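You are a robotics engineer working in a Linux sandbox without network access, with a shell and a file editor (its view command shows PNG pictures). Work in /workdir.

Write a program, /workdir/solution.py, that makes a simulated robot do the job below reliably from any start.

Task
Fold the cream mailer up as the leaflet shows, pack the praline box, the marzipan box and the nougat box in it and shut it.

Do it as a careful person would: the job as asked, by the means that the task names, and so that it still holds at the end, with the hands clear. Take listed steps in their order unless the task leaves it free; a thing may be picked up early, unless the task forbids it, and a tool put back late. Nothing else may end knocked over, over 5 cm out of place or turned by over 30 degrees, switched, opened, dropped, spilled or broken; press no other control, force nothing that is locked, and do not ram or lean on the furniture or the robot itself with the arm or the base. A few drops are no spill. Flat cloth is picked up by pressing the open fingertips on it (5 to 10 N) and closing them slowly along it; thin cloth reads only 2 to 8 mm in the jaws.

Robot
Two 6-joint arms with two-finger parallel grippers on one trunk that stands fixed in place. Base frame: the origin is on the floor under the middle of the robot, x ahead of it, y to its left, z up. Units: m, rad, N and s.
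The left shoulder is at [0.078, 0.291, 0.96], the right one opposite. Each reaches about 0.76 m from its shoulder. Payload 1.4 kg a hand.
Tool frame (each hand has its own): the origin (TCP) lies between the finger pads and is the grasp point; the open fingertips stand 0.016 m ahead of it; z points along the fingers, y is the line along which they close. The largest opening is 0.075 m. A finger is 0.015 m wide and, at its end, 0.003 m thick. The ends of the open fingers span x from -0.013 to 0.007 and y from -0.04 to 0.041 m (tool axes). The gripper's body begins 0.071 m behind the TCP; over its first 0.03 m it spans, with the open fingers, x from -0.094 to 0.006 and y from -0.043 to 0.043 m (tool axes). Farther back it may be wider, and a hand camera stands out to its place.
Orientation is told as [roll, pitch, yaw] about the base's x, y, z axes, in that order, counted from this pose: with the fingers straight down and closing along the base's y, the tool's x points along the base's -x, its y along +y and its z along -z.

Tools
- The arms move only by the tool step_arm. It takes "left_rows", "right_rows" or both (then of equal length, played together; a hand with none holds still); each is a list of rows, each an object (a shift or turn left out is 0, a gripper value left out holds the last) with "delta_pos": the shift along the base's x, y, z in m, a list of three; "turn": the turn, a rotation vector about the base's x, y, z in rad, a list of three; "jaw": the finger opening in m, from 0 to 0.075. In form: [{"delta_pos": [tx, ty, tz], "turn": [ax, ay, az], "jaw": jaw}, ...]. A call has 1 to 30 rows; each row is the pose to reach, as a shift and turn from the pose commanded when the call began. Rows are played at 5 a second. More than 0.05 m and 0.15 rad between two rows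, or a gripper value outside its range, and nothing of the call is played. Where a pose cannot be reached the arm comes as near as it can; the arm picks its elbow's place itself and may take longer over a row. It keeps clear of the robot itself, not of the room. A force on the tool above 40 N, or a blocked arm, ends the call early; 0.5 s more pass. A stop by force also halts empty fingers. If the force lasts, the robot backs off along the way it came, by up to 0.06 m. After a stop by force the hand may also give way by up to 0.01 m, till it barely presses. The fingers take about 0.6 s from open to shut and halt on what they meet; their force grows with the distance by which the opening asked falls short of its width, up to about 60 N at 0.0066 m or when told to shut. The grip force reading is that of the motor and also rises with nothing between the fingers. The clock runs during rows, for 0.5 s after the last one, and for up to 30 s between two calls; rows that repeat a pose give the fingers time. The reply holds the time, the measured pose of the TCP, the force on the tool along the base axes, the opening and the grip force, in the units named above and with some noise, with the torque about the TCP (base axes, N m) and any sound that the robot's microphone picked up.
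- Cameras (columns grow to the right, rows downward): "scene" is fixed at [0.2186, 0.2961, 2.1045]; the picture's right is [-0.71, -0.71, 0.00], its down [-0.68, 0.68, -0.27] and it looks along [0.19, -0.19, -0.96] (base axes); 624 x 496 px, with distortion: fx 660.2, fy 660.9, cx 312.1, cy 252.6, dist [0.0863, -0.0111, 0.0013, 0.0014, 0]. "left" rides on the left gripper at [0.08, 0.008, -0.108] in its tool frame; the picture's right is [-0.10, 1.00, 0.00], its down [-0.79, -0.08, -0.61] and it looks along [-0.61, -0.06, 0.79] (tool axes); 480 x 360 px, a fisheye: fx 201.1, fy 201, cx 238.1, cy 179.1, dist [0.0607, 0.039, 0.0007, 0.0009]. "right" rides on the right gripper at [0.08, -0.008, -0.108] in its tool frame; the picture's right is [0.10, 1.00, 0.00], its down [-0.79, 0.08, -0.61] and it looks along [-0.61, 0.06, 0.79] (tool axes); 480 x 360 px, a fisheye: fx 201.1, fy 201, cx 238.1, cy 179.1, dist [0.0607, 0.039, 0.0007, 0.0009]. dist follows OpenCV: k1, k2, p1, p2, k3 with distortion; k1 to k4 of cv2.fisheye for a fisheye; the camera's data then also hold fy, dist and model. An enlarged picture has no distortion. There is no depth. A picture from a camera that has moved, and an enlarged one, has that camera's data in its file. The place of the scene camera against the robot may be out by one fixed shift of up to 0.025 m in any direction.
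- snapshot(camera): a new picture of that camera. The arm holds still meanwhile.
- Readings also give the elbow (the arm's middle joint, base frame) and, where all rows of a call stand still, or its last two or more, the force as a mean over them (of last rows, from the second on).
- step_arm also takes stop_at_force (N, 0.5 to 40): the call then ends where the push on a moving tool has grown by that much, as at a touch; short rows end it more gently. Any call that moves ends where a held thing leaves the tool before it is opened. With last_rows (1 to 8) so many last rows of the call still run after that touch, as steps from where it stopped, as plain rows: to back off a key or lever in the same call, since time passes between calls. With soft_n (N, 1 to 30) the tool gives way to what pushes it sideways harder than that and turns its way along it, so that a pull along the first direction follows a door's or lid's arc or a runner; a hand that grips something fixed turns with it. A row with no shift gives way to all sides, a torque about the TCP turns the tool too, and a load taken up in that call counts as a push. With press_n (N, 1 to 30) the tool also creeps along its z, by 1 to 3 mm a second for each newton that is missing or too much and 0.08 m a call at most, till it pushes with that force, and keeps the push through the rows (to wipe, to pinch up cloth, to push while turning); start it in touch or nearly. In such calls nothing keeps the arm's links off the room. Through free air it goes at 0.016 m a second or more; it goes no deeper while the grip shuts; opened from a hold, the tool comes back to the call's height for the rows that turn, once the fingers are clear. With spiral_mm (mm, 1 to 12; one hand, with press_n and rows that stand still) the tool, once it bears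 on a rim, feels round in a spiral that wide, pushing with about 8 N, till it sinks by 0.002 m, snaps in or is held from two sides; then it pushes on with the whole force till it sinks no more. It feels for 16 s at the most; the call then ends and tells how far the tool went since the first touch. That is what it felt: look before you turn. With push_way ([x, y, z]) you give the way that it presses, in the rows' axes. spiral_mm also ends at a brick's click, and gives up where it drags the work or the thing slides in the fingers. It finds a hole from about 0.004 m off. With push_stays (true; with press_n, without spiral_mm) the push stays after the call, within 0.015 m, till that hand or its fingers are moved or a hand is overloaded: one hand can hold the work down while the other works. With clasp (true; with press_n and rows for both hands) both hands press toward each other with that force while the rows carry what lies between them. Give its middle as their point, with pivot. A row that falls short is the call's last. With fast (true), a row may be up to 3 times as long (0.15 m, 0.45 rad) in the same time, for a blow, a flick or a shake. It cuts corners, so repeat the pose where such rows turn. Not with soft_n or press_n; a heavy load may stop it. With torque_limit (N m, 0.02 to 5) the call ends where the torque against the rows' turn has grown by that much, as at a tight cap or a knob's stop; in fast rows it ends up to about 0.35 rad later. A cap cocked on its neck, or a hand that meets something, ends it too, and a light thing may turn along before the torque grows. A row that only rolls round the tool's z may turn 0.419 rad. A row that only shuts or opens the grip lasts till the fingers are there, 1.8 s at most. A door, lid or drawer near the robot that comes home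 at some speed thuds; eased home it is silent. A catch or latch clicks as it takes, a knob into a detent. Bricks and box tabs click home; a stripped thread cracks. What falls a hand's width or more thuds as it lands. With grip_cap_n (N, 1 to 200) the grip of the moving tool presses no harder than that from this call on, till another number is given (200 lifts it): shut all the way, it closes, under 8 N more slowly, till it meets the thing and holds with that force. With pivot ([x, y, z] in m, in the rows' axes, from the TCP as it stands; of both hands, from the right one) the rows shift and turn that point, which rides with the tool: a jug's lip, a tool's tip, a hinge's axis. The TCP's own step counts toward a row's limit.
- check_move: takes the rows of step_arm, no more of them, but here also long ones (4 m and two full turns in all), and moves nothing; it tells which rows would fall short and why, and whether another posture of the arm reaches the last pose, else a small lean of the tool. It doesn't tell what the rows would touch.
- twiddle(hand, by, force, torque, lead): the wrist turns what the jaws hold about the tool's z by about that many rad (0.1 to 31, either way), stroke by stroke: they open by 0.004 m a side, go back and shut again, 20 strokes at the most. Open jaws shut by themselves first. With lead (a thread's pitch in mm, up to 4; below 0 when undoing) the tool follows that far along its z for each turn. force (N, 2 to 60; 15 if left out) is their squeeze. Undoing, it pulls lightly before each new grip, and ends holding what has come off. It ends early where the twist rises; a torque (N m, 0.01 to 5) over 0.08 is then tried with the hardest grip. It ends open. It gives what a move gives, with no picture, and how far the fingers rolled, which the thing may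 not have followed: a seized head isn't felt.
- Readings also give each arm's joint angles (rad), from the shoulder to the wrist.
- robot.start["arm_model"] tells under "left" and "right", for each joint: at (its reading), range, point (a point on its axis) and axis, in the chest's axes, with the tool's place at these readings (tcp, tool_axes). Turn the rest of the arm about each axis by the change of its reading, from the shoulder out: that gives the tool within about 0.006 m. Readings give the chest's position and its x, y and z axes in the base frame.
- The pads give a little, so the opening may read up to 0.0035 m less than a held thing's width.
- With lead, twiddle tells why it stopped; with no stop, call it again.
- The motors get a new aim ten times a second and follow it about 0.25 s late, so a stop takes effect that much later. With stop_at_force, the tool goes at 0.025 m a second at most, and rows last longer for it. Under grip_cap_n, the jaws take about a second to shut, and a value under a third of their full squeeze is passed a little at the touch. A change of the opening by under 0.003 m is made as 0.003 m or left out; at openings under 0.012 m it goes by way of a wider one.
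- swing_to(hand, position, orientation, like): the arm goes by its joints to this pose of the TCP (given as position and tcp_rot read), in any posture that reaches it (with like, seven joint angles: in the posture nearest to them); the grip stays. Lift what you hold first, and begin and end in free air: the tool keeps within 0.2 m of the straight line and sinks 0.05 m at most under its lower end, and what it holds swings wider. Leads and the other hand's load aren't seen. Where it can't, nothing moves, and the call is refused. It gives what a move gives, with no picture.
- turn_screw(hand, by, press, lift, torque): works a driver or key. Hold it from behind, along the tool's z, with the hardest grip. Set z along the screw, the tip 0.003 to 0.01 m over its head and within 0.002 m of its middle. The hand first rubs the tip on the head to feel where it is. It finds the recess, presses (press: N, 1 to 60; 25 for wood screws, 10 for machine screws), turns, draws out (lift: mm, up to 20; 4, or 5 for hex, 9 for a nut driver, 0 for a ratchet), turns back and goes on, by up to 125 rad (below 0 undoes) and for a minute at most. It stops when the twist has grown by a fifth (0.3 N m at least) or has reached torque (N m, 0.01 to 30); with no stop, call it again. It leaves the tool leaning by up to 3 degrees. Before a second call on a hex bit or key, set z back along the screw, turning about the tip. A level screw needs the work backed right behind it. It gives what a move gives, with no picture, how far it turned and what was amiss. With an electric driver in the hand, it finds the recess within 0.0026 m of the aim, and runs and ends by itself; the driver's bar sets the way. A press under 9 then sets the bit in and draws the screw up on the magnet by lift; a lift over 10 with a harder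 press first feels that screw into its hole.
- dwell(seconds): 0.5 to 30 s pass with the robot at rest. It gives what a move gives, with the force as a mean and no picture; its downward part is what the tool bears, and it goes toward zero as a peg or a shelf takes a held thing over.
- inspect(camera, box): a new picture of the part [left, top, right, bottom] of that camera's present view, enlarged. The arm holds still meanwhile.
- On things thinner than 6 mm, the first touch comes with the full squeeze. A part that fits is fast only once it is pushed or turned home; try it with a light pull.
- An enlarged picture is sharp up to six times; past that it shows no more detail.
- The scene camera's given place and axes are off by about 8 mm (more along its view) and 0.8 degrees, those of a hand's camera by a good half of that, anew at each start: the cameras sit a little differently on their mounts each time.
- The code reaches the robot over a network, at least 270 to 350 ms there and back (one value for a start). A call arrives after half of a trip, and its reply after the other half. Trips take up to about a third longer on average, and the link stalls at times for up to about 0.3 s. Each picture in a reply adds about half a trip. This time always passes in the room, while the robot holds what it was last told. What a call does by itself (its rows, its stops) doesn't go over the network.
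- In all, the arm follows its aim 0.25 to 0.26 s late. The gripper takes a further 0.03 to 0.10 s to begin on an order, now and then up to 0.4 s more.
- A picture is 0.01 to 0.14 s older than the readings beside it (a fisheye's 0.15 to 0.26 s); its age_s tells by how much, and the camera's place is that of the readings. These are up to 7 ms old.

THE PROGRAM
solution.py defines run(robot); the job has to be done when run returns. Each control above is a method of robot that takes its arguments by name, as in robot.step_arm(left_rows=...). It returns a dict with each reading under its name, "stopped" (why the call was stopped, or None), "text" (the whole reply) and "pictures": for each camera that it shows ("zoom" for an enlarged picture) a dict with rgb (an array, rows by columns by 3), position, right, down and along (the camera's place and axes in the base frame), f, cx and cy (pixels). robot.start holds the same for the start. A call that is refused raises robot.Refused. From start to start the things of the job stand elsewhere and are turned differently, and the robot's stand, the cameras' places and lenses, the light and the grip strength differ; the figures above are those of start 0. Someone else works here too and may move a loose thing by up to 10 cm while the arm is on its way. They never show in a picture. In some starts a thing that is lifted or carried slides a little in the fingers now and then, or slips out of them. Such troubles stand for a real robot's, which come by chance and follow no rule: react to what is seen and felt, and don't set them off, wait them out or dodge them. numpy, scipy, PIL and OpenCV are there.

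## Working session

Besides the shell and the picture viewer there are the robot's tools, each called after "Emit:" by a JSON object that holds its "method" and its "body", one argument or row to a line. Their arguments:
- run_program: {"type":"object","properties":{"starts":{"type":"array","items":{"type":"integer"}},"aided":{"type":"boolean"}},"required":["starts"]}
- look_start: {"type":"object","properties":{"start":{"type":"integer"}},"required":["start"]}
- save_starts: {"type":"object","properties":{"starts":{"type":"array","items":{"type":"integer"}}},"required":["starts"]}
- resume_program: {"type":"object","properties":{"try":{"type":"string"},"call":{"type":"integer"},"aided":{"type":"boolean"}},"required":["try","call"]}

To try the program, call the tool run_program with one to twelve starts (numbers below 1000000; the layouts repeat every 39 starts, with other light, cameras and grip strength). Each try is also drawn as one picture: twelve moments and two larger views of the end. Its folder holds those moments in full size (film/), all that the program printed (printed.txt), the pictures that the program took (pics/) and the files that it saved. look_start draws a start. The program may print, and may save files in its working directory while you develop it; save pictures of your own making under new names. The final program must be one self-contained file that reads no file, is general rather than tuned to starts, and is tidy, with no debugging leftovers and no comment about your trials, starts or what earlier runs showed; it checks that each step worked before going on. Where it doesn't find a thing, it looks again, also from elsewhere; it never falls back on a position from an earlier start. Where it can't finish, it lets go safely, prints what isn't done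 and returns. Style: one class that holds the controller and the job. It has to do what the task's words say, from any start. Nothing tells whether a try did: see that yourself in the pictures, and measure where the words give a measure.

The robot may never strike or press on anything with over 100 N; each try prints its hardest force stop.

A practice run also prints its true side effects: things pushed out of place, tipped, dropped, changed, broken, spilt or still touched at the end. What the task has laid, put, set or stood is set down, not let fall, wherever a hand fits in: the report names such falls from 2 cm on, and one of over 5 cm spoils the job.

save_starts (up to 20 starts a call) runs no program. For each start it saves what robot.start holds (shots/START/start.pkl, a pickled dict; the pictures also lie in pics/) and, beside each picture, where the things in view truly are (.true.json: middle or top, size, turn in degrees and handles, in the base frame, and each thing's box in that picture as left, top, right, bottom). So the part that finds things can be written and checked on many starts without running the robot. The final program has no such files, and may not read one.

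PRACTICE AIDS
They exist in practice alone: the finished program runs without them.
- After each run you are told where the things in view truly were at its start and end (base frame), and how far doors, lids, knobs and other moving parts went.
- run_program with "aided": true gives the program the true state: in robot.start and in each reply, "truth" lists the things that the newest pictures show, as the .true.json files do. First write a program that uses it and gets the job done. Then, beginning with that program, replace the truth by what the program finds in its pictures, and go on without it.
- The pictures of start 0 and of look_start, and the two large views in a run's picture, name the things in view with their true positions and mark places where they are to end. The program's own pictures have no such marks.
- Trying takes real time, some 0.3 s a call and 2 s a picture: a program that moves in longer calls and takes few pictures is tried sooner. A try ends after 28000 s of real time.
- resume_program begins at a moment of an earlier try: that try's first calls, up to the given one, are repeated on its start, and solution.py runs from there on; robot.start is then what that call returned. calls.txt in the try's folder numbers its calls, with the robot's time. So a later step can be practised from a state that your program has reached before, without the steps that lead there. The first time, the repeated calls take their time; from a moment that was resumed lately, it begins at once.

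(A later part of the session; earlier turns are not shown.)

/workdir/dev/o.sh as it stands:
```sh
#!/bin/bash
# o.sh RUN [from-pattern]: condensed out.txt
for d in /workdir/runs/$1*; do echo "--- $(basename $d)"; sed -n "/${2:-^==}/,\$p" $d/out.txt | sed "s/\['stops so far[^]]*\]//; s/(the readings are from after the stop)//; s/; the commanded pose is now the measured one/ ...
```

```bash
cd /workdir; sed -n 243,520p dev/job.py
```

```text
class Setback(Exception):
    """A step cannot go on as planned."""


class MailerJob:
    def __init__(self, robot):
        self.robot = robot
        self.reading = robot.start
        self.state = np.zeros(FOLD.stop)
        self.cov = np.diag(np.r_[ARM_SPREAD, ARM_SPREAD, 1.0, 1.0, 1.0, np.full(len(NAMES), 1e-4)] ** 2)
        self.chain, self.mount, self.lens = {}, {}, {}
        self.sent, self.last, self.jaw, self.trim = {}, {}, {}, {}
        self.blocks = {"platform": PLATFORM}
        self.rests = dict.fromkeys(NAMES, 0.0)
        self.held, self.carried = {}, None
        self.table_edge = 0.31
        self.wood = {}
        self.latched, self.packed, self.clicks = set(), set(), 0
        self.tries, self.stood, self.daring = Counter(), 0.0, 0.0
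        self.seen = np.zeros(len(NAMES))
        self.lag = {hand: np.array([FRICTION_LAG, FRICTION_LAG]) for hand in HANDS}
        for hand in HANDS:
            self.learn_arm(hand)
            self.resync(hand)

    # ---- the arms ----

    def learn_arm(self, hand):
        start = self.robot.start
        model, picture = start["arm_model"][hand], start["pictures"][hand]
        chest = np.array(start["chest position"])
        self.chain[hand] = dict(
            at=np.array(model["at"])[JOINTS], limits=np.array(model["range"])[JOINTS],
            points=np.array(model["point"])[JOINTS] + chest, axes=unit(np.array(model["axis"])[JOINTS]),
            tcp=np.array(model["tcp"]) + chest, tool=turn(turn_of(np.array(model["tool_axes"]).T)),
            rest=np.array([0.6 if hand == "left" else -0.6, 0.5, 1.2, 0.8, 1.57, 0.0]))
        self.chain[hand]["limits"][2, 0] = STRAIGHT_ELBOW
        place, axes = self.read_pose(hand)
        camera = np.c_[picture["right"], picture["down"], picture["along"]]
        self.mount[hand] = self.lens[hand] = (axes.T @ (picture["position"] - place), turn(turn_of(axes.T @ camera)))

    def read_pose(self, hand):
        axes = Rotation.from_euler("xyz", self.reading[hand + "_tcp_rot"]).as_matrix() @ DOWNWARD
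        return np.array(self.reading[hand + "_position"]), axes

    def read_joints(self, hand):
        guess = np.array(self.reading[hand + "_joint angles"])[JOINTS]
        return self.inverse(hand, *self.read_pose(hand), guess)[0]

    def forward(self, hand, q):
        chain = self.chain[hand]
        rots, shifts = linked(chain["axes"], chain["points"], q - chain["at"], range(-1, 5))
        points, axes = ((rots @ chain[key][..., None])[..., 0] for key in ("points", "axes"))
        return rots[-1] @ chain["tcp"] + shifts[-1], rots[-1] @ chain["tool"], points + shifts, axes

    def inverse(self, hand, place, axes, q):
        limits = self.chain[hand]["limits"]
        for _ in range(40):
            here, rot, points, hinges = self.forward(hand, q)
            error = np.concatenate([place - here, 0.2 * cv2.Rodrigues(axes @ rot.T)[0].ravel()])
            if np.abs(error).max() < 1e-5:
                break
            jac = np.concatenate([np.cross(hinges, here - points), 0.2 * hinges], 1).T
            step = jac.T @ np.linalg.solve(jac @ jac.T + 1e-5 * np.eye(6), error)
            q = np.clip(q + step * min(1, 0.4 / np.abs(step).max()), limits[:, 0] - 0.1, limits[:, 1] + 0.1)
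        return q, np.linalg.norm(error)

    def sag(self, hand, q):
        """How far the wrist hangs under the hand's weight without its motors telling."""
        place, axes, points, hinges = self.forward(hand, q)
        return UNSEEN_GIVE * (np.cross(hinges, place + axes @ (-0.03, 0, -0.12) - points) @ (-11 * UP))

    def true_pose(self, hand, q, state=None):
        errors = (self.state if state is None else state)[ARM[hand]]
        place, axes = self.forward(hand, q + errors[:6] + self.sag(hand, q))[:2]
        base, tilt = self.chain[hand]["points"][0], turn(errors[9:12])
        tip = base + tilt @ (place + axes @ TIP - base) + errors[6:9] + errors[18:]
        axes = turn(errors[15:18]) @ tilt @ axes
        return tip - axes @ TIP, axes

    def joints_for(self, hand, place, axes, guess):
        """The readings at which the tool truly has this pose, and whether the arm gets there."""
        errors, limits = self.state[ARM[hand]], self.chain[hand]["limits"]
        base, tilt = self.chain[hand]["points"][0], turn(errors[9:12])
        tip = base + tilt.T @ (place + axes @ TIP - errors[6:9] - errors[18:] - base)
        axes = tilt.T @ turn(-errors[15:18]) @ axes
        q, miss = self.inverse(hand, tip - axes @ TIP, axes, guess + errors[:6])
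        q = q - errors[:6] - self.sag(hand, q)
        return q, miss < 1e-3 and (q > limits[:, 0] + 0.02).all() and (q < limits[:, 1] - 0.02).all()

    def pose(self, hand):
        return self.true_pose(hand, self.read_joints(hand))

    def resync(self, hand):
        self.sent[hand] = self.read_pose(hand)
        self.last[hand] = dict(q=self.read_joints(hand), jaw=self.reading[hand + "_width"], at=TIP, load=np.zeros(6),
                               way=np.zeros(6))
        self.jaw[hand], self.trim[hand] = self.last[hand]["jaw"], np.zeros(6)

    def plan(self, hand, aims, pace):
        """Rows of joint readings that lead through the aims: straight lines, or by the joints for a swing."""
        rows = [self.last[hand]]
        for aim in aims:
            old = rows[-1]
            place, axes = self.true_pose(hand, old["q"])
            at, load, jaw = aim.get("at", TIP), aim.get("load", np.zeros(6)), aim.get("jaw", old["jaw"])
            start = place + axes @ at
            end, twist = aim.get("point", start), turn_of(aim.get("axes", axes) @ axes.T)
            step = aim.get("pace", pace) / 1000
            count = max(np.linalg.norm(end - start) / step, np.linalg.norm(twist) / min(0.11, 0.03 + 4 * step),
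                        np.linalg.norm((load - old["load"])[:3]) / 3, aim.get("rows", 1))
            if aim.get("swing"):
                goal = self.reach(hand, end - aim["axes"] @ at, aim["axes"], self.chain[hand]["rest"])
                count = max(count, np.abs(goal - old["q"]) @ (14, 14, 10, 5, 5, 3) / 1.5, np.abs(goal - old["q"]).max() * 10)
            count = int(np.ceil(count - 1e-6))
            parts = np.arange(1, count + 1) / count
            if aim is aims[-1] and np.linalg.norm(end - start) / count > 0.007:
                parts = np.r_[parts[:-1], 1 - 0.4 / count, 1 - 0.12 / count, 1]
            for part in parts:
                if aim.get("swing"):
                    q = old["q"] + part * (goal - old["q"])
                else:
                    rot = turn(twist * part) @ axes
                    q = self.reach(hand, start + (end - start) * part - rot @ at, rot, rows[-1]["q"])
                rows.append(dict(q=q, at=at, load=old["load"] + (load - old["load"]) * part, folds=aim.get("folds", {}),
                                 most=aim.get("most", 1),
                                 jaw=old["jaw"] + (jaw - old["jaw"]) * part if aim.get("ease") else jaw,
                                 way=np.clip(rows[-1]["way"] + (q - rows[-1]["q"]) / 0.0015, -1, 1)))
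        return rows

    def reach(self, hand, place, axes, guess):
        q, possible = self.joints_for(hand, place, axes, guess)
        if not possible:
            raise Setback(f"the {hand} hand cannot reach {np.round(place, 3)} {np.round(q, 2)}")
        return q

    def leverage(self, hand, row):
        """How the row's tool point shifts and turns with each joint."""
        place, axes, points, hinges = self.forward(hand, row["q"])
        return np.c_[np.cross(hinges, place + axes @ row["at"] - points), hinges]

    def command(self, hand, row):
        """The pose to ask for so that the soft joints come to the row's readings and push with its load."""
        lag = row["way"] * np.where(row["way"] > 0, *self.lag[hand])
        give = self.leverage(hand, row) @ row["load"] / STIFFNESS
        excess = max(1, np.abs(give).max() / 0.15, np.linalg.norm(give @ self.leverage(hand, row)[:, :3]) / row.get("most", 1))
        q = row["q"] + give / excess + lag + self.trim[hand]
        limits = self.chain[hand]["limits"]
        return self.forward(hand, np.clip(q, limits[:, 0] + 0.01, limits[:, 1] - 0.01))[:2]

    def force(self, hand):
        """The force that the tool exerts, from how far the joints stay behind their command."""
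        row, q = self.last[hand], self.read_joints(hand)
        behind = self.inverse(hand, *self.sent[hand], q)[0] - q - row["way"] * np.where(row["way"] > 0, *self.lag[hand])
        weight = 1 / FRICTION_LAG
        return np.linalg.lstsq(self.leverage(hand, dict(row, q=q))[:, :3] * (weight / STIFFNESS)[:, None], behind * weight)[0]

    def move(self, ways, pace=30, trimmed=False, cap=200):
        """Play each hand's aims; pace is the longest step of a row in mm, cap the hardest grip in N."""
        plans = {hand: self.plan(hand, aims, pace) for hand, aims in ways.items()}
        length = max(map(len, plans.values()))
        for hand, rows in plans.items():
            rows += rows[-1:] * (length + 1 - len(rows))
            self.trim[hand] = self.trim[hand] * trimmed
        orders = [{hand: (*self.command(hand, rows[i]), rows[i]) for hand, rows in plans.items()} for i in range(1, length + 1)]
        while orders:
            orders = self.play(orders, cap)

    def travel(self, ways):
        """Move through free air, and learn from where the joints come to rest how much they stick."""
        before = {hand: self.last[hand]["q"] for hand in ways}
        self.move(ways)
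        for hand in ways:
            row = self.last[hand]
            short = (row["q"] - self.read_joints(hand)) * row["way"]
            for j in np.flatnonzero(((row["q"] - before[hand]) * row["way"] > 0.04) & (np.abs(row["way"]) == 1)):
                shares = (0.4, 0.2) if row["way"][j] > 0 else (0.2, 0.4)
                self.lag[hand][:, j] = np.clip(self.lag[hand][:, j] + np.multiply(shares, np.clip(short[j], -0.01, 0.01)), 0, 0.03)

    def correct(self, hand, firm=None):
        """Trim the commands by what the joints fall short, except along a firm contact. Gives the miss in mm."""
        row = self.last[hand]
        short, lever = row["q"] - self.read_joints(hand), self.leverage(hand, row)[:, :3]
        if firm is not None:
            torque = lever @ firm
            short -= torque / STIFFNESS * (torque @ short) / (torque @ (torque / STIFFNESS))
        self.trim[hand] = np.clip(self.trim[hand] + short, -3 / STIFFNESS - 0.01, 3 / STIFFNESS + 0.01)
        return np.linalg.norm(short @ lever) * 1000

    def steer(self, hand, aims, chunk=3, pace=8, within=2.0, tries=3, trimmed=False, cap=200):
        """Lead one hand through the aims in short stretches, correcting it by its readings."""
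        for first in range(0, len(aims), chunk):
            stretch = aims[first:first + chunk]
            partner = {OTHER[hand]: [aim["partner"] for aim in stretch]} if "partner" in stretch[0] else {}
            self.move({hand: stretch} | partner, pace, trimmed or first > 0, cap)
            miss = self.correct(hand, stretch[-1].get("firm"))
        for _ in range(tries):
            if miss < within:
                break
            self.move({hand: [dict(aims[-1], swing=False, rows=1)]}, pace, True, cap)
            miss = self.correct(hand, aims[-1].get("firm"))

    def cut_up(self, orders):
        """Steps through the ordered poses that are short enough for a row, each with the number of orders done by then."""
        poses = self.sent
        for done, order in enumerate(orders):
            gaps = {hand: (place - poses[hand][0], turn_of(axes @ poses[hand][1].T)) for hand, (place, axes, _) in order.items()}
            parts = 1 + int(max(max(np.linalg.norm(shift) / 0.046, np.linalg.norm(twist) / 0.14) for shift, twist in gaps.values()))
            for part in np.arange(1, parts + 1) / parts:
                yield done + int(part), {hand: (poses[hand][0] + part * shift, turn(part * twist) @ poses[hand][1], order[hand][2])
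                                         for hand, (shift, twist) in gaps.items()}
            poses = order

    def play(self, orders, cap):
        """Make one call of the orders, and give those that are left. Card that slides out of idle fingers is no reason to stop."""
        steps, calls = list(self.cut_up(orders[:30]))[:30], {}
        for hand in orders[0]:
            (origin, basis), calls[hand + "_rows"] = self.sent[hand], []
            for place, axes, row in (step[hand] for _, step in steps):
                order = dict(delta_pos=(place - origin).tolist(), turn=turn_of(axes @ basis.T).tolist())
                if abs(row["jaw"] - self.jaw[hand]) >= 0.003:
                    order["jaw"] = self.jaw[hand] = float(row["jaw"])
                calls[hand + "_rows"].append(order)
                self.sent[hand], self.last[hand] = (place, axes), dict(row, folds={})
                self.set_folds(row.get("folds", {}))
        self.reading = self.robot.step_arm(**calls, grip_cap_n=GENTLE if self.carried else cap)
        self.clicks += self.reading["text"].count("click")
        slid = re.search(r"row (\d+) \((\w+) hand\): the held thing left", self.reading["stopped"] or "")
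        if slid and slid[2] not in self.held and not self.carried:
            idle = {hand: (*self.sent[hand], self.last[hand]) for hand in HANDS}
            self.sent, self.jaw[slid[2]] = {hand: self.read_pose(hand) for hand in HANDS}, -1.0
            return [idle | order for order in orders[max(1, steps[min(int(slid[1]), len(steps)) - 1][0]):]]
        halted = [hand for hand in HANDS if self.reading["stopped"] or f"{hand} hand out of reach" in self.reading["text"]]
        for hand in halted:
            self.resync(hand)
        if halted:
            raise Setback(self.reading["stopped"] or f"the {halted[0]} hand fell short")
        return orders[steps[-1][0]:]

    # ---- the mailer's own frame: mm, u to its right, v toward its lid, heights above the table ----

    def fold(self, name):
        return float(np.degrees(self.state[FOLD][NAMES.index(name)]))

    def set_folds(self, folds):
        for name, angle in folds.items():
            self.state[FOLD][NAMES.index(name)] = np.radians(angle)

    def basis(self):
        return turn(UP * self.state[PLACE][2])

    def world(self, point):
        return np.r_[self.state[PLACE][:2], TABLE] + self.basis() @ point / 1000

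    def local(self, point):
        return (point - np.r_[self.state[PLACE][:2], TABLE]) @ self.basis() * 1000

    @staticmethod
    def attitude(heading=0.0, lean_u=0.0, lean_v=0.0):
        """Fingers down with the camera in front, turned by the heading, then the wrist leant toward u and v."""
        down = np.array([[0.0, -1.0, 0.0], [-1.0, 0.0, 0.0], [0.0, 0.0, -1.0]])
        return turn(np.radians([-lean_v, lean_u, 0])) @ turn(UP * np.radians(heading)) @ down

    def aim(self, point, axes=None, jaw=None, force=(0, 0, 0), torque=(0, 0, 0), at=(0, 0, 16), **more):
        """A waypoint: the tool's point `at` is to be at this point and exert this force and torque."""
        basis = self.basis()
        more.update(point=self.world(point), at=np.array(at) / 1000, load=np.r_[basis @ force, basis @ torque])
        if axes is not None:
            more["axes"] = basis @ axes
        if "firm" in more:
            more["firm"] = basis @ more["firm"]
        if jaw is not None:
            more["jaw"] = jaw / 1000
        return more

    # ---- seeing ----

    def frames(self, state=None):
```

```bash
cd /workdir; dev/o.sh 061 . 260
```

```text
--- 061_start19
#176 r fit78 426,206,-91 e-8,2,0 FW88+1 LBE-19+1 RFE86-2 BW86-0 ROW50+0? LLW-5+5 RWT36-12? RIW65+11 L-23+1 RBE85-2? RLW7-10?
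== #176 550s rolling the right side up
swing back 91,16,39 91,16,39
#178 r fit49 426,206,-91 e-6,1,1 FW88+0 LBE-19+1 RFE86-2 BW86+1 ROW50-2? LLW-5+5? RWT36-11 RIW65+10 L-23-1? RBE85-1 RLW7-10
#182 peak 98 569s r=123,68,124 e=-0,-1,11 r=1 F=-0.4,-0.1,0.9 w=0 | 426,206,-91 FW=88 LBE=-19 RFE=86? BW=91 ROW=50 LLW=-5? RWT=36 RIW=65 L=-23? RBE=87 RLW=14
#185 r fit83 426,206,-91 e-7,4,0 FW88+1 LBE-19+0 RFE86-1 BW86-0 ROW50-1? LLW-5+5 RWT36-12? RIW65+11 L-22-0 RBE85-1? RLW7+1?
roll (-15, -22, 20)
#190 peak 594s r=98,-14,82 e=-1,1,0 r=0 F=1.0,-0.4,-0.0 w=69 | 426,206,-91 FW=88 LBE=-19? RFE=86 BW=86 ROW=50 LLW=-5? RWT=36 RIW=65 L=-22? RBE=85 RLW=7
#193 peak 90,88,72 606s r=69,-15,21 e=6,-0,-3 r=1 F=1.2,-0.2,0.3 w=29 | 426,206,-91 FW=88 LBE=-19? RFE=89 BW=86 ROW=89 LLW=-5? RWT=57 RIW=107 L=-22? RBE=89 RLW=7
#194 peak 609s r=88,-14,16 e=3,1,0 r=1 F=-0.1,-0.5,0.9 w=9 | 426,206,-91 FW=88 LBE=-19? RFE=90 BW=86 ROW=90 LLW=-5? RWT=62 RIW=118 L=-22? RBE=90 RLW=7
#195 peak 613s r=90,-21,9 e=5,-6,-0 r=1 F=-0.0,0.3,-21.4 w=9 | 426,206,-91 FW=88 LBE=-19? RFE=90 BW=86 ROW=90 LLW=-5? RWT=64 RIW=116 L=-22? RBE=90 RLW=7
#196 peak 616s r=85,-17,8 e=3,-2,-2 r=1 F=-0.3,0.2,-1.8 w=28 | 426,206,-91 FW=88 LBE=-19 RFE=89 BW=86 ROW=90 LLW=-5? RWT=59 RIW=110 L=-22? RBE=89 RLW=7?
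#199 r fit83 425,205,-91 e-4,2,0 FW88+1 LBE-19+1 RFE86-0 BW86-0 ROW52-1? LLW-5+5 RWT36-15? RIW69+13 L-22-0 RBE85-1? RLW7+1?
== #199 624s rolling the right side up
swing back 91,16,39 91,16,39
#201 r fit55 425,205,-91 e-5,3,0 FW88+1 LBE-19+1 RFE86-0 BW86-1 ROW52-3? LLW-5+5? RWT36-15 RIW69+12 L-22+2? RBE85-2 RLW7-1
#207 peak 98 648s r=123,59,127 e=-0,0,11 r=1 F=0.0,-1.4,0.7 w=0 | 425,205,-91 tilt1 FW=89 LBE=-19 RFE=86? BW=92 ROW=51 LLW=-5? RWT=36 RIW=70 L=-22? RBE=88 RLW=13
#210 r fit81 425,205,-91 e-7,4,0 FW88+2 LBE-19+1 RFE86-1 BW86-1 ROW51-0? LLW-5+5 RWT36-16? RIW69+13 L-21+1 RBE88-4? RLW7+1?
roll (-15, -22, 20)
#215 peak 672s r=99,-15,83 e=-0,-0,-1 r=0 F=1.4,-0.7,0.3 w=68 | 425,205,-91 FW=88 LBE=-19? RFE=86 BW=86 ROW=51 LLW=-5? RWT=36 RIW=69 L=-21? RBE=85 RLW=7
#218 peak 90,88,72 684s r=70,-16,19 e=7,-1,-5 r=1 F=1.7,-0.7,2.0 w=30 | 425,205,-91 FW=88 LBE=-19? RFE=89 BW=87 ROW=89 LLW=-5? RWT=57 RIW=110 L=-21? RBE=89 RLW=7
#219 peak 687s r=87,-14,17 e=2,1,1 r=0 F=-0.1,-0.3,0.4 w=9 | 425,205,-91 FW=88 LBE=-19? RFE=90 BW=87 ROW=90 LLW=-5? RWT=60 RIW=119 L=-21? RBE=90 RLW=7
#220 peak 691s r=89,-21,10 e=4,-6,1 r=1 F=-0.2,0.5,-22.1 w=9 | 425,205,-91 FW=88 LBE=-19? RFE=90 BW=87 ROW=90 LLW=-5? RWT=60 RIW=119 L=-21? RBE=90 RLW=7
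#221 peak 695s r=83,-19,8 e=1,-4,-2 r=1 F=0.1,0.2,-1.1 w=28 | 425,205,-91 FW=88 LBE=-19 RFE=89 BW=87 ROW=90 LLW=-5? RWT=58 RIW=111 L=-21? RBE=89 RLW=7?
#224 r fit85 425,205,-91 e-5,2,-0 FW88+1 LBE-19+1 RFE86-1 BW86-1 ROW60-8? LLW-5+5 RWT37-25? RIW71+22 L-21+0 RBE85-2? RLW7+1?
== #224 702s rolling the right side up
swing back 91,16,39 91,16,39
#226 r fit57 425,205,-91 e-5,3,0 FW88+1 LBE-19+1 RFE86-1 BW86-1 ROW60-11? LLW-5+5? RWT36-24 RIW71+22 L-21+2 RBE85-2? RLW7+1
#228 peak 98 720s r=124,55,116 e=0,-1,1 r=0 F=0.2,-1.0,0.2 w=0 | 425,205,-91 tilt1 FW=89 LBE=-19 RFE=86? BW=91 ROW=51 LLW=-5? RWT=36 RIW=71 L=-21? RBE=88 RLW=16
#231 r fit84 425,205,-91 e-7,4,0 FW88+1 LBE-19+0 RFE86+0 BW86-1 ROW51+0? LLW-5+5 RWT36-24? RIW71+22 L-21+0 RBE88-5? RLW7+1?
roll (-15, -22, 20)
#236 peak 744s r=103,-15,88 e=-0,-0,-0 r=0 F=-0.1,-0.0,-0.5 w=68 | 425,205,-91 FW=88 LBE=-19? RFE=86 BW=86 ROW=51 LLW=-5? RWT=36 RIW=71 L=-21? RBE=85 RLW=7
#239 peak 90,88,72 756s r=69,-15,21 e=6,-0,-2 r=1 F=0.6,0.3,-1.4 w=29 | 425,205,-91 FW=88 LBE=-19? RFE=89 BW=87 ROW=89 LLW=-5? RWT=55 RIW=109 L=-21? RBE=89 RLW=7
#240 peak 760s r=88,-14,16 e=3,2,0 r=1 F=-0.1,-0.6,0.8 w=9 | 425,205,-91 FW=88 LBE=-19? RFE=90 BW=87 ROW=90 LLW=-5? RWT=60 RIW=120 L=-21? RBE=90 RLW=7
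#241 peak 763s r=90,-21,1 e=5,-6,-8 r=2 F=0.5,-0.4,-19.4 w=9 | 425,205,-91 FW=88 LBE=-19? RFE=90 BW=87 ROW=90 LLW=-5? RWT=62 RIW=118 L=-21? RBE=90 RLW=7
#242 peak 767s r=86,-17,8 e=4,-2,-2 r=1 F=-0.6,0.5,-2.4 w=28 | 425,205,-91 FW=88 LBE=-19? RFE=90 BW=87 ROW=90 LLW=-5? RWT=59 RIW=112 L=-21? RBE=90 RLW=7
#245 r fit83 425,205,-91 e-4,2,-0 FW88+1 LBE-19+1 RFE86+1 BW86-0 ROW59-7? LLW-5+5 RWT36-24? RIW72+22 L-21-0 RBE85-2? RLW7+1?
LEFT rolling the right side up 774.6
```

```bash
cd /workdir; sed -n 1760,2125p dev/job.py
```

```text
        self.release("left")

    # ---- the ears and the sides ----

    def thread(self, hand, station, keys, ways):
        """The tool's axes by angle, clear of everything and changing little; station gives the aims for an angle and axes."""
        costs, axes = np.array([way[0] for way in ways]), np.array([way[1] for way in ways])
        apart = np.arccos(np.clip((np.einsum("aij,bij->ab", axes, axes) - 1) / 2, -1, 1))
        apart = np.where(apart < 0.62, 5 * apart + 8 * apart ** 2, np.inf)
        tolls, near, other = np.full((len(keys), len(ways)), np.inf), np.ones(len(ways), bool), self.obstacle(OTHER[hand])
        for toll, key in zip(tolls, keys):
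            for k in np.flatnonzero(near):
                aims = station(key, axes[k])
                if clear := self.bodies(hand, aims, other):
                    toll[k] = costs[k] + (ROOMY - clear[0]) ** 2 / ROOMY + aims[0]["cost"]
            near = (apart[toll < np.inf] < np.inf).any(0)

        @cache
        def blocked(i, first, second):
            turning = Slerp(keys[i:i + 2], Rotation.from_matrix(axes[[first, second]]))
            return not self.bodies(hand, [station(angle, turning(angle).as_matrix())[0] for angle in np.linspace(*keys[i:i + 2], 7)[1:-1]], other)

        links = np.array([apart] * (len(keys) - 1))
        for _ in range(300):
            total, before = tolls[0], []
            for link, toll in zip(links, tolls[1:]):
                sums = total[:, None] + link
                total, before = sums.min(0) + toll, [sums.argmin(0)] + before
            if total.min() == np.inf:
                break
            picks = [total.argmin()]
            for best in before:
                picks.insert(0, best[picks[0]])
            faults = [link for link in zip(range(len(links)), picks, picks[1:]) if blocked(*link)]
            if not faults:
                return Slerp(keys, Rotation.from_matrix(axes[picks]))
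            links[tuple(np.transpose(faults))] = np.inf
        raise Setback(f"the {hand} hand finds no way round")

    def touching(self, name, spot, axes, scene, gap=0.0, force=0.0, back=0.0, **more):
        """An aim that sets the shut fingertips against this spot of a panel's outer face; it costs if their flanks touch first."""
        rot, shift, axes = scene[0][NAMES.index(name)], scene[1][NAMES.index(name)], self.basis() @ axes
        depth = (HAND - TIP) @ axes.T @ rot[:, 2]
        tip, flank = depth[HAND[:, 2] > 0.015].max(), depth[HAND[:, 2] > 0.004].max()
        return dict(point=rot @ np.r_[np.array(spot) / 1000, -HALF_CARD - gap / 1000 - tip] + shift - back * axes[:, 2], axes=axes, at=TIP,
                    jaw=0.0, load=np.r_[force * rot[:, 2], 0, 0, 0], scene=scene, cost=2000 * (flank - tip),
                    touch={part: 24 for part in NAMES if name in (part, PANELS[part][0])}, **more)

    def swayed(self, name, angle):
        """The creases' angles while a flap is pushed round: a back wall that nothing holds goes along with its ear."""
        if "back ear" not in name or "back" in self.latched:
            return {name: angle}
        back = self.fold("back")
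        return {name: angle, "back": back + (np.interp(angle, (70, 130), (90, min(back, 77))) - back) * min(1, abs(angle - self.fold(name)) / 20)}

    def plan_swing(self, hand, name, last):
        """The tool's axes, by the flap's angle, for pushing it round its crease with the shut fingertips."""
        first, spot, scene = self.fold(name), self.push_spot(hand, name), cache(lambda angle: self.scene(self.swayed(name, angle)))
        ways = [(np.hypot(lean_u, lean_v) / 30, self.attitude(heading, SIGN[hand] * lean_u, lean_v))
                for heading in range(-120, 121, 30) for lean_u in (0, 15, 28, 40, 52, 66) for lean_v in (-54, -38, -24, -12, 0, 12)]

        def station(angle, axes):
            if angle == first:
                return [dict(self.touching(*spot, axes, scene(angle), 19, back=back), touch={}) for back in (0, 0.02, 0.045)]
            return [self.touching(*spot, axes, scene(angle))]

        return self.thread(hand, station, np.linspace(first, last, 2 + int((last - first) / 24)), ways)

    def push_spot(self, hand, name):
        """The panel, and the spot on it, by which this hand pushes a crease round. The back wall goes along with a flat wing."""
        panel = hand + " wing" if name == "back" and self.fold(hand + " wing") < 25 else name
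        u, v = PUSH_SPOTS[panel.removeprefix(hand + " ")]
        return panel, np.array([SIGN[hand] * u, v])

    def swing_aims(self, hand, name, turning, last):
        first, spot, rest = self.fold(name), self.push_spot(hand, name), self.at_rest([{name: last}])[name]
        push = SPRING[NAMES.index(name)] * np.radians(YIELD) / ((spot[1] - PANELS[name][1]) @ outer_edge(name)[0][:2] / 1000)
        hold = self.holding(OTHER[hand], self.scene({}), 6)

        def at(angle, gap=0.0, share=0.0, back=0.0, sway=last):
            axes, folds = turning(np.clip(angle, *turning.times[[0, -1]])).as_matrix(), self.swayed(name, sway) | {name: angle}
            aim = self.touching(*spot, axes, self.scene(folds), gap, share * push, back, folds=folds, pace=9)
            force, outward = aim["load"][:3], aim["scene"][0][NAMES.index(name)] @ outer_edge(name)[0]
            return dict(aim, firm=outward if share else None, partner=dict(hold, load=hold["load"] - np.r_[force, np.cross(aim["point"] - hold["point"], force)]))

        work = [at(angle, 0, min(1, (angle - first) / YIELD), sway=angle) for angle in np.linspace(first, last, 2 + int((last - first) / 11))]
        leave = [at(last + (rest - last) * part, 0, 1 - part) for part in np.linspace(0.2, 1, 5)] + [at(rest, 8), at(rest, 8, back=0.05)]
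        return [at(first, 19, back=0.045, sway=first), at(first, 19, sway=first)], work, leave

    def swing_flap(self, hand, name, last):
        turning = self.insist(self.plan_swing, hand, name, last)
        print('swing',name,*[g(-100*r[:,2]) for r in turning(turning.times).as_matrix()])
        self.go_to(hand, self.swing_aims(hand, name, turning, last)[0][0])
        self.glance(hand)
        come, work, leave = self.swing_aims(hand, name, turning, last)
        self.steer(hand, come)
        self.steer(hand, work, chunk=4, trimmed=True)
        self.peak(hand, name, work[-1]['folds'])
        self.move({hand: leave, OTHER[hand]: [aim["partner"] for aim in leave]})
        self.check_pinch(OTHER[hand])

    def roll_aims(self, side, along, lean_v, under):
        """Aims that get under a flat side's end, roll it up over the ears with one finger and clamp it with both.

        A side that has sprung open is taken between the fingers from the first."""
        s, names = SIGN[side], [side + part for part in SIDE]
        ears = {side + " front ear": 90, side + " back ear": 90}
        touch = dict.fromkeys(names + list(ears), 70) | {"floor": 9, "table": 9}

        def axes(lean):
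            return turn(np.radians([0, s * lean, 0])) @ self.attitude(0, 0, lean_v)

        tipped = self.scene(ears, tip=(OTHER[side] + " outer", TIPPED))
        come = [self.aim((s * u, along, under + up), axes(55), 0, scene=tipped, touch=touch, pace=10) for u, up in ((250, 22), (232, 2), (199, 0))]
        work, stations, first = [], np.array(SIDE_ROLL), np.array([self.fold(name) for name in names])
        curled, (outer, _, inner) = first[1:].sum() > 80, map(NAMES.index, names)
        for part in np.linspace(0, 8, 33):
            angles = np.maximum([np.interp(part, range(9), column) for column in stations.T[:3]], np.minimum(first, stations[-1, :3]))
            behind, folds = (90 - angles[0]) * curled, dict(zip(names, angles))
            far, lean = (np.interp(angles.sum() + behind, stations[:, :3].sum(1), column) for column in stations.T[3:])
            rots, shifts = scene = self.scene(folds | ears)
            tip, lean = rots[inner] @ (s * (0.1581 + far / 1000), along / 1000, -0.003) + shifts[inner], lean * (1 + 0.7 * curled)
            jaw = (1000 * (tip - shifts[outer]) @ rots[outer][:, 2] + (3 if curled else 9.7)) / cosd(lean)
            jaw = jaw if part >= 4 or curled else np.interp(part, (1, 4), (0, 60))
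            push = np.interp(part, (2, 3), (0.8, 1.8)) * rots[outer if behind else inner][:, 2] @ self.basis()
            work.append(self.aim(self.local(tip), axes(lean + behind), jaw, push, at=(0, -s * np.sign(axes(0)[0, 1]) * jaw / 2, 16),
                                 scene=scene, touch=touch, folds=folds, pace=7))
        if first.sum() > 45:
            start = dict(work[0], load=np.zeros(6))
            away = np.zeros(3) if curled else -unit(work[0]["load"][:3])
            come = [dict(start, point=start["point"] + gap * away - back * start["axes"][:, 2], jaw=min(0.075, start["jaw"] + 0.018 * curled))
                    for gap, back in ((0.018, 0.045), (0.018, 0), (0.004, 0))]
        shut = dict(zip(names, (90, 71, 109)))
        more = dict(scene=self.scene(shut | ears), touch=touch, folds=shut)
        clamp = [self.aim((s * 85, along, 17), axes(0), 0, rows=7, ease=True, **more),
                 self.aim((s * 85, along, 16), axes(0), 0, rows=4, **more),
                 self.aim((s * 85, along, 9), axes(0), 0, (0, 0, -22), rows=10, **more),
                 self.aim((s * 85, along, 9), axes(0), 0, (0, 0, -22), rows=3, **more),
                 self.aim((s * 85, along, 9), axes(0), 0, (0, 0, -4), rows=3, **more),
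                 self.aim((s * 82, along, 10), axes(0), 28, (0, 0, -2), rows=7, ease=True, **more),
                 self.aim((s * 82, along - 25, 85), axes(0), 28, pace=14, **more)]
        return come, work, clamp

    def plan_roll(self, hand, other=None):
        best = (-np.inf, None, None)
        for along, lean_v, under in product((-5, -15, 5), (-15, -8, -22, -29), (20, 28, 36)):
            cost = abs(lean_v + 15) / 7 + abs(along + 10) / 8 + (under - 20) / 3
            if ROOMY - cost > best[0]:
                come, work, clamp = self.roll_aims(hand, along, lean_v, under)
                found = self.bodies(hand, come + work[::4] + clamp[-2:], other)
                if found and found[0] - cost > best[0]:
                    best = (found[0] - cost, (along, lean_v, under), found[1])
        if best[1] is None:
            raise Setback(f"the {hand} hand cannot roll its side up")
        return best[1:]

    def roll_side(self, hand):
        """See that the back wall is upright, tip the mailer to get under the side, and roll that up over the ears."""
        other, self.clicks = OTHER[hand], 0
        if "back" not in self.latched and self.fold("back") < 86:
            self.swing_flap(hand, "back", PAST_UPRIGHT)
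            self.set_folds({"back": 86, hand + " wing": max(6, self.fold(hand + " wing"))})
            self.look()
        way = self.insist(self.plan_roll, hand, self.obstacle(other))[0]
        come, work, clamp = self.roll_aims(hand, *way)
        print('roll',way)
        self.steer(other, [self.holding(other, come[0]["scene"], 8 * (sum(self.fold(hand + part) for part in SIDE) > 45), rows=5)], tries=1)
        self.go_to(hand, come[0])
        self.steer(hand, come[:2])
        self.move({hand: come[2:]}, trimmed=True)
        self.peak(hand, "", {})
        self.move({other: [self.holding(other, self.scene({}), 8, rows=5)], hand: [dict(work[0], rows=5)]})
        self.check_pinch(other)
        self.move({hand: work[1:]})
        self.peak(hand, "", work[-1]["folds"])
        for part in (clamp[:2],clamp[2:4],clamp[4:6]):
            self.move({hand: part}, cap=10)
            self.peak(hand, "", {})
        self.move({hand: clamp[6:]})

    def find_top(self, hand, u, v, scenes, bodies):
        """The aim for both fingertips on the top of this hand's side wall, clear of the other arm's way."""
        s, other, best = SIGN[hand], cKDTree(np.concatenate(bodies + [self.obstacle(OTHER[hand]).data])), (-np.inf, None)
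        for heading, lean_u, lean_v in product((90, -90, 60, -60, 0), (0, 10, 20, 30), (0, -10, -20)):
            aim = self.aim((s * u, v, 67), self.attitude(heading, s * lean_u, lean_v), 24 * (abs(heading) == 90 and lean_v == 0),
                           scene=scenes[0], touch={hand + part: 16 for part in SIDE + EARS + (" wing",)} | {"lid": 8})
            found = self.bodies(hand, [dict(aim, scene=scene) for scene in scenes] + [dict(aim, point=aim["point"] + 0.04 * UP)], other)
            if found and found[0] + 4 * abs(sind(heading)) - np.hypot(lean_u, lean_v) / 4 > best[0]:
                best = (found[0] + 4 * abs(sind(heading)) - np.hypot(lean_u, lean_v) / 4, aim)
        if best[1] is None:
            raise Setback(f"the {hand} hand cannot press on its side wall")
        return best[1]

    def press_top(self, hand, aim, force):
        self.go_to(hand, dict(aim, point=aim["point"] + 0.04 * UP))
        self.steer(hand, [dict(aim, point=aim["point"] + 0.009 * UP)])
        aim = dict(aim, load=np.r_[-force * UP, 0, 0, 0])
        self.move({hand: [dict(aim, rows=10), dict(aim, rows=3)]}, trimmed=True)
        self.peak(hand, "", {})

    def plan_side(self, hand, start):
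        """The other hand's pinch on the front wall, as that stands at the start, with which this one can fold its side."""
        other = OTHER[hand]
        self.set_folds({"front": 88})
        scenes = [self.scene({}), self.scene({}, tip=(other + " outer", TIPPED))]
        grasp = self.plan_grip(other, "front", start, scenes, self.plan_roll(hand)[1])
        self.last[other] = dict(q=self.joints_at(other, self.on_panel("front", grasp, scenes[0])), jaw=0.003)
        for ear in self.loose_ears(hand):
            self.plan_swing(hand, ear, EAR_PEAK)
            self.set_folds({ear: 88})
        if "back" not in self.latched:
            self.set_folds({"back": min(self.fold("back"), 77)})
            self.plan_swing(hand, "back", PAST_UPRIGHT)
        return grasp

    def loose_ears(self, side):
        return [side + ear for ear in EARS if self.fold(side + ear) < 72 and self.fold(side + " outer") < 25]

    def joints_at(self, hand, aim):
        return self.reach(hand, aim["point"] - aim["axes"] @ aim["at"], aim["axes"], self.chain[hand]["rest"])

    def take_front(self, side):
        """Hold the front wall upright with the other hand, at a place where this side can be folded."""
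        def plan():
            start = self.scene({})
            return self.suppose([self.state[PLACE].copy(), *self.places_near(0.395, 0.1, -90)], lambda: self.plan_side(side, start))

        hand, (place, grasp) = OTHER[side], self.arrange(plan, lambda: self.places_near(0.41, 0.14, -90))
        print('side', place * [1000, 1000, 57.3], grasp[0] * 1000, grasp[1][:, 2])
        self.pinch(hand, "front", grasp)
        if self.apart(place, self.state[PLACE]) > 0.008:
            self.lead(hand, self.course({"front": 88}), 1)
            self.tow(hand, place)
        self.lead(hand, self.course({"front": 88}), 8)

    def rolled(self, side):
        return self.fold(side + " outer") > 78 and sum(self.fold(side + part) for part in SIDE) > 250

    def press_side(self, hand):
        """Press on the rolled side wall till its tabs click home."""
        names = [hand + part for part in SIDE]
        for along in (-8, 18, -24):
            self.press_top(hand, self.insist(self.find_top, hand, 81, along, [self.scene({})], []), 19)
            self.let_go(hand)
            self.set_folds(dict.fromkeys(names, 90))
            self.look()
            if not self.rolled(hand):
                return
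            if self.clicks > 1:
                break
        self.latch(dict.fromkeys(names + [hand + ear for ear in EARS], 90) | {"front": 88.5, "back": 88.5})
        self.release(OTHER[hand])

    def latch(self, folds):
        """Note creases that cannot move any more."""
        self.set_folds(folds)
        self.rests.update(folds)
        self.latched.update(folds)
        for k in FOLD.start + np.array([NAMES.index(name) for name in folds]):
            self.cov[k] = self.cov[:, k] = 0
            self.cov[k, k] = 1e-5

    # ---- the lid ----

    def loose_flaps(self, hand):
        """Those of the lid's flaps that are this hand's to fold and that would not yet go into the box."""
        return [name for name in ["tuck"] * (hand == "left") + [hand + " wing"] if self.fold(name) < FLAPS[name][0]]

    def plan_flaps(self, hand):
        """The panel by which the other hand keeps the lid, its pinch and the lid's angle, and how this hand swings its flaps."""
        other, start, flaps = OTHER[hand], self.scene({}), self.loose_flaps(hand)
        panels = ["lid"] * (self.fold(other + " wing") < 25) + [name for name in ("tuck", other + " wing") if self.fold(name) > 55 and name not in flaps]

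        def plan(held, lid):
            self.set_folds({"lid": lid})
            scenes = [(name, self.scene({name: angle})) for name in flaps for angle in (0, 90, FLAPS[name][1])]
            away = [self.touching(*self.push_spot(hand, name), self.attitude(0, SIGN[hand] * 50, -20), scene) for name, scene in scenes]
            grasp = self.plan_grip(other, held, start, [scene for _, scene in scenes], [aim["point"] + (HAND - TIP) @ aim["axes"].T for aim in away])
            self.last[other] = dict(q=self.joints_at(other, self.on_panel(held, grasp, self.scene({}))), jaw=0.003)
            for name in flaps:
                self.plan_swing(hand, name, FLAPS[name][1])
                self.set_folds({name: 88})
            return held, grasp, lid

        for held, lid in product(panels, (-18, -8, 4) if "tuck" in flaps else (min(self.fold("lid"), 0), -20)):
            try:
                return self.suppose([self.state[PLACE].copy()], lambda: plan(held, lid))[1]
            except Setback:
                continue
        raise Setback(f"the {hand} hand cannot fold the lid's flaps")

    def fold_flaps(self, hand):
        other, (held, grasp, lid) = OTHER[hand], self.arrange(lambda: self.plan_flaps(hand), self.box_places)
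        print('flaps', held, lid, grasp[0] * 1000, grasp[1][:, 2])
        self.pinch(other, held, grasp)
        self.lead(other, self.course({"lid": lid}), 4)
        for name in self.loose_flaps(hand):
            self.swing_flap(hand, name, FLAPS[name][1])
        self.park(hand)
        self.relax(other)
        self.release(other)

    def box_places(self):
        return self.places_near(0.38, 0.09, -90)

    def shut_aims(self, u, heading, lean_u):
        """Aims that straddle the lid's corner, draw it forward, squeeze the tuck in, lower it behind the front wall and press."""
        first, rest, k = self.fold("lid"), self.fold("tuck"), NAMES.index("lid")

        def at(lid, tuck, lean, jaw=None, push=2.0, gap=0.0, up=0.0, **more):
            folds = {"lid": lid, "tuck": tuck}
            scene, axes = self.scene(folds), self.attitude(heading, lean_u, -lean)
            jaw = jaw or 2 * HOOK * cosd(tuck / 2) + 3 * sind(tuck / 2)
            tip = self.local(scene[0][k] @ (u / 1000, 0.2212 - HOOK / 1000, -HALF_CARD) + scene[1][k]) + (0, gap, up)
            return self.aim(tip, axes, jaw, push * scene[0][k][:, 2] @ self.basis(), at=(0, np.sign(axes[1, 1]) * jaw / 2, 16),
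                            scene=scene, touch={"lid": 60, "tuck": 60}, folds=folds, pace=7, **more)

        gap = 7 + HOOK * sind(max(0, -first))
        come = [at(first, rest, 0, 75, 0, gap, up) for up in (70, 0)]
        draw = [at(lid, rest, 0, 75, 2 * min(1, (lid - first) / YIELD)) for lid in np.linspace(max(first, 0), 46, 7)]
        squeeze = [at(46, tuck, tuck / 2 - 44, rows=2) for tuck in np.linspace(rest, 122, 6)]
        lower = [at(lid, 122, lid - 29, push=3) for lid in (51, 56, 61, 66)]
        press = [at(lid, tuck, lean, jaw, 3, rows=3) for lid, tuck, lean, jaw in (
            (67, 106, 26, 42), (69, 102, 12, 62), (75, 97, 0, 72), (82, 93, 0, 72), (90, 90, 0, 72))]
        return come, draw, squeeze, lower, press

    def plan_shut(self):
        found = []
        for hand, u, heading, lean_u in product(HANDS, (10, 30, 45), (90, -90), (0, 8, 16)):
            way = (SIGN[hand] * u, heading, SIGN[hand] * lean_u)
            aims = sum(self.shut_aims(*way), [])[::2]
            clear = self.bodies(hand, aims)
            if clear:
                found.append((clear[0] - u / 15 - lean_u / 3, hand, way, clear[1], [aim["scene"] for aim in aims[::2]]))
        for _, hand, way, bodies, scenes in sorted(found, key=lambda way: -way[0]):
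            try:
                return hand, way, self.find_top(OTHER[hand], 88, 0, scenes, bodies)
            except Setback:
                continue
        raise Setback("the hands find no way to shut the lid")

    def shut(self):
        """Draw the lid forward, squeeze its tuck in behind the front wall and press it down."""
        hand, way, hold = self.arrange(self.plan_shut, self.box_places)
        print('shut', hand, way)
        tuck = self.fold("tuck")
        self.press_top(OTHER[hand], hold, 9)
        self.go_to(hand, self.shut_aims(*way)[0][0])
        self.glance(hand)
        come, draw, squeeze, lower, press = self.shut_aims(*way)
        self.steer(hand, come)
        self.steer(hand, draw, trimmed=True, within=3)
        self.peak(hand, "", draw[-1]["folds"])
        self.move({hand: squeeze + [dict(squeeze[-1], rows=4)]}, trimmed=True, cap=12)
        self.peak(hand, "", squeeze[-1]["folds"])
        self.let_go(OTHER[hand])
        self.steer(hand, lower, 4, trimmed=True, tries=1, within=4, cap=12)
        self.peak(hand, "", lower[-1]["folds"])
        self.move({hand: press + [dict(press[-1], load=np.r_[-12 * UP, 0, 0, 0], rows=8)]}, trimmed=True)
        self.peak(hand, "", {})
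        self.let_go(hand)
        self.set_folds({"tuck": tuck})

    # ---- packing ----

    def pick_aims(self, name, way):
```

```bash
cd /workdir; cat dev/ang.py; ls runs | tail -22; python3 dev/ang.py 047 200 240 2>&1 | cut -c1-170 | tail -40
```

```text
import sys; sys.path.insert(0,'/workdir/dev')
from replay import *
d,L=load(sys.argv[1]); a,b=int(sys.argv[2]),int(sys.argv[3]); t=0
for e in L:
    t=e['reply'].get('clock',t)
    if a<=e['call']<=b:
        T=e['reply'].get('truth',[]); print(e['call'],e['name'][:4],f'{t:.1f}',' '.join(f"{short(x['name'])}={x['now']:.1f}" for x in T if abs(x.get('now',0))>1),end=' | ')
048_start12
049_start12
050_start12
051_start12
052_start12
052_start5
053_start0
053_start12
053_start19
054_start12
055_start12
056_start0
056_start12
056_start19
056_start5
057_start12
058_start0
058_start12
058_start19
059_start19
060_start19
061_start19
217 snap 0.0 FW=87.6 LFE=-10.7 RWT=70.6 BW=82.8 LBE=-36.6 RFE=89.5 ROW=89.8 RIW=108.4 RLW=1.3 | 218 insp 0.0 FW=87.6 LFE=-10.7 RWT=70.6 BW=82.8 LBE=-36.6 RFE=89.5 ROW=89.
```

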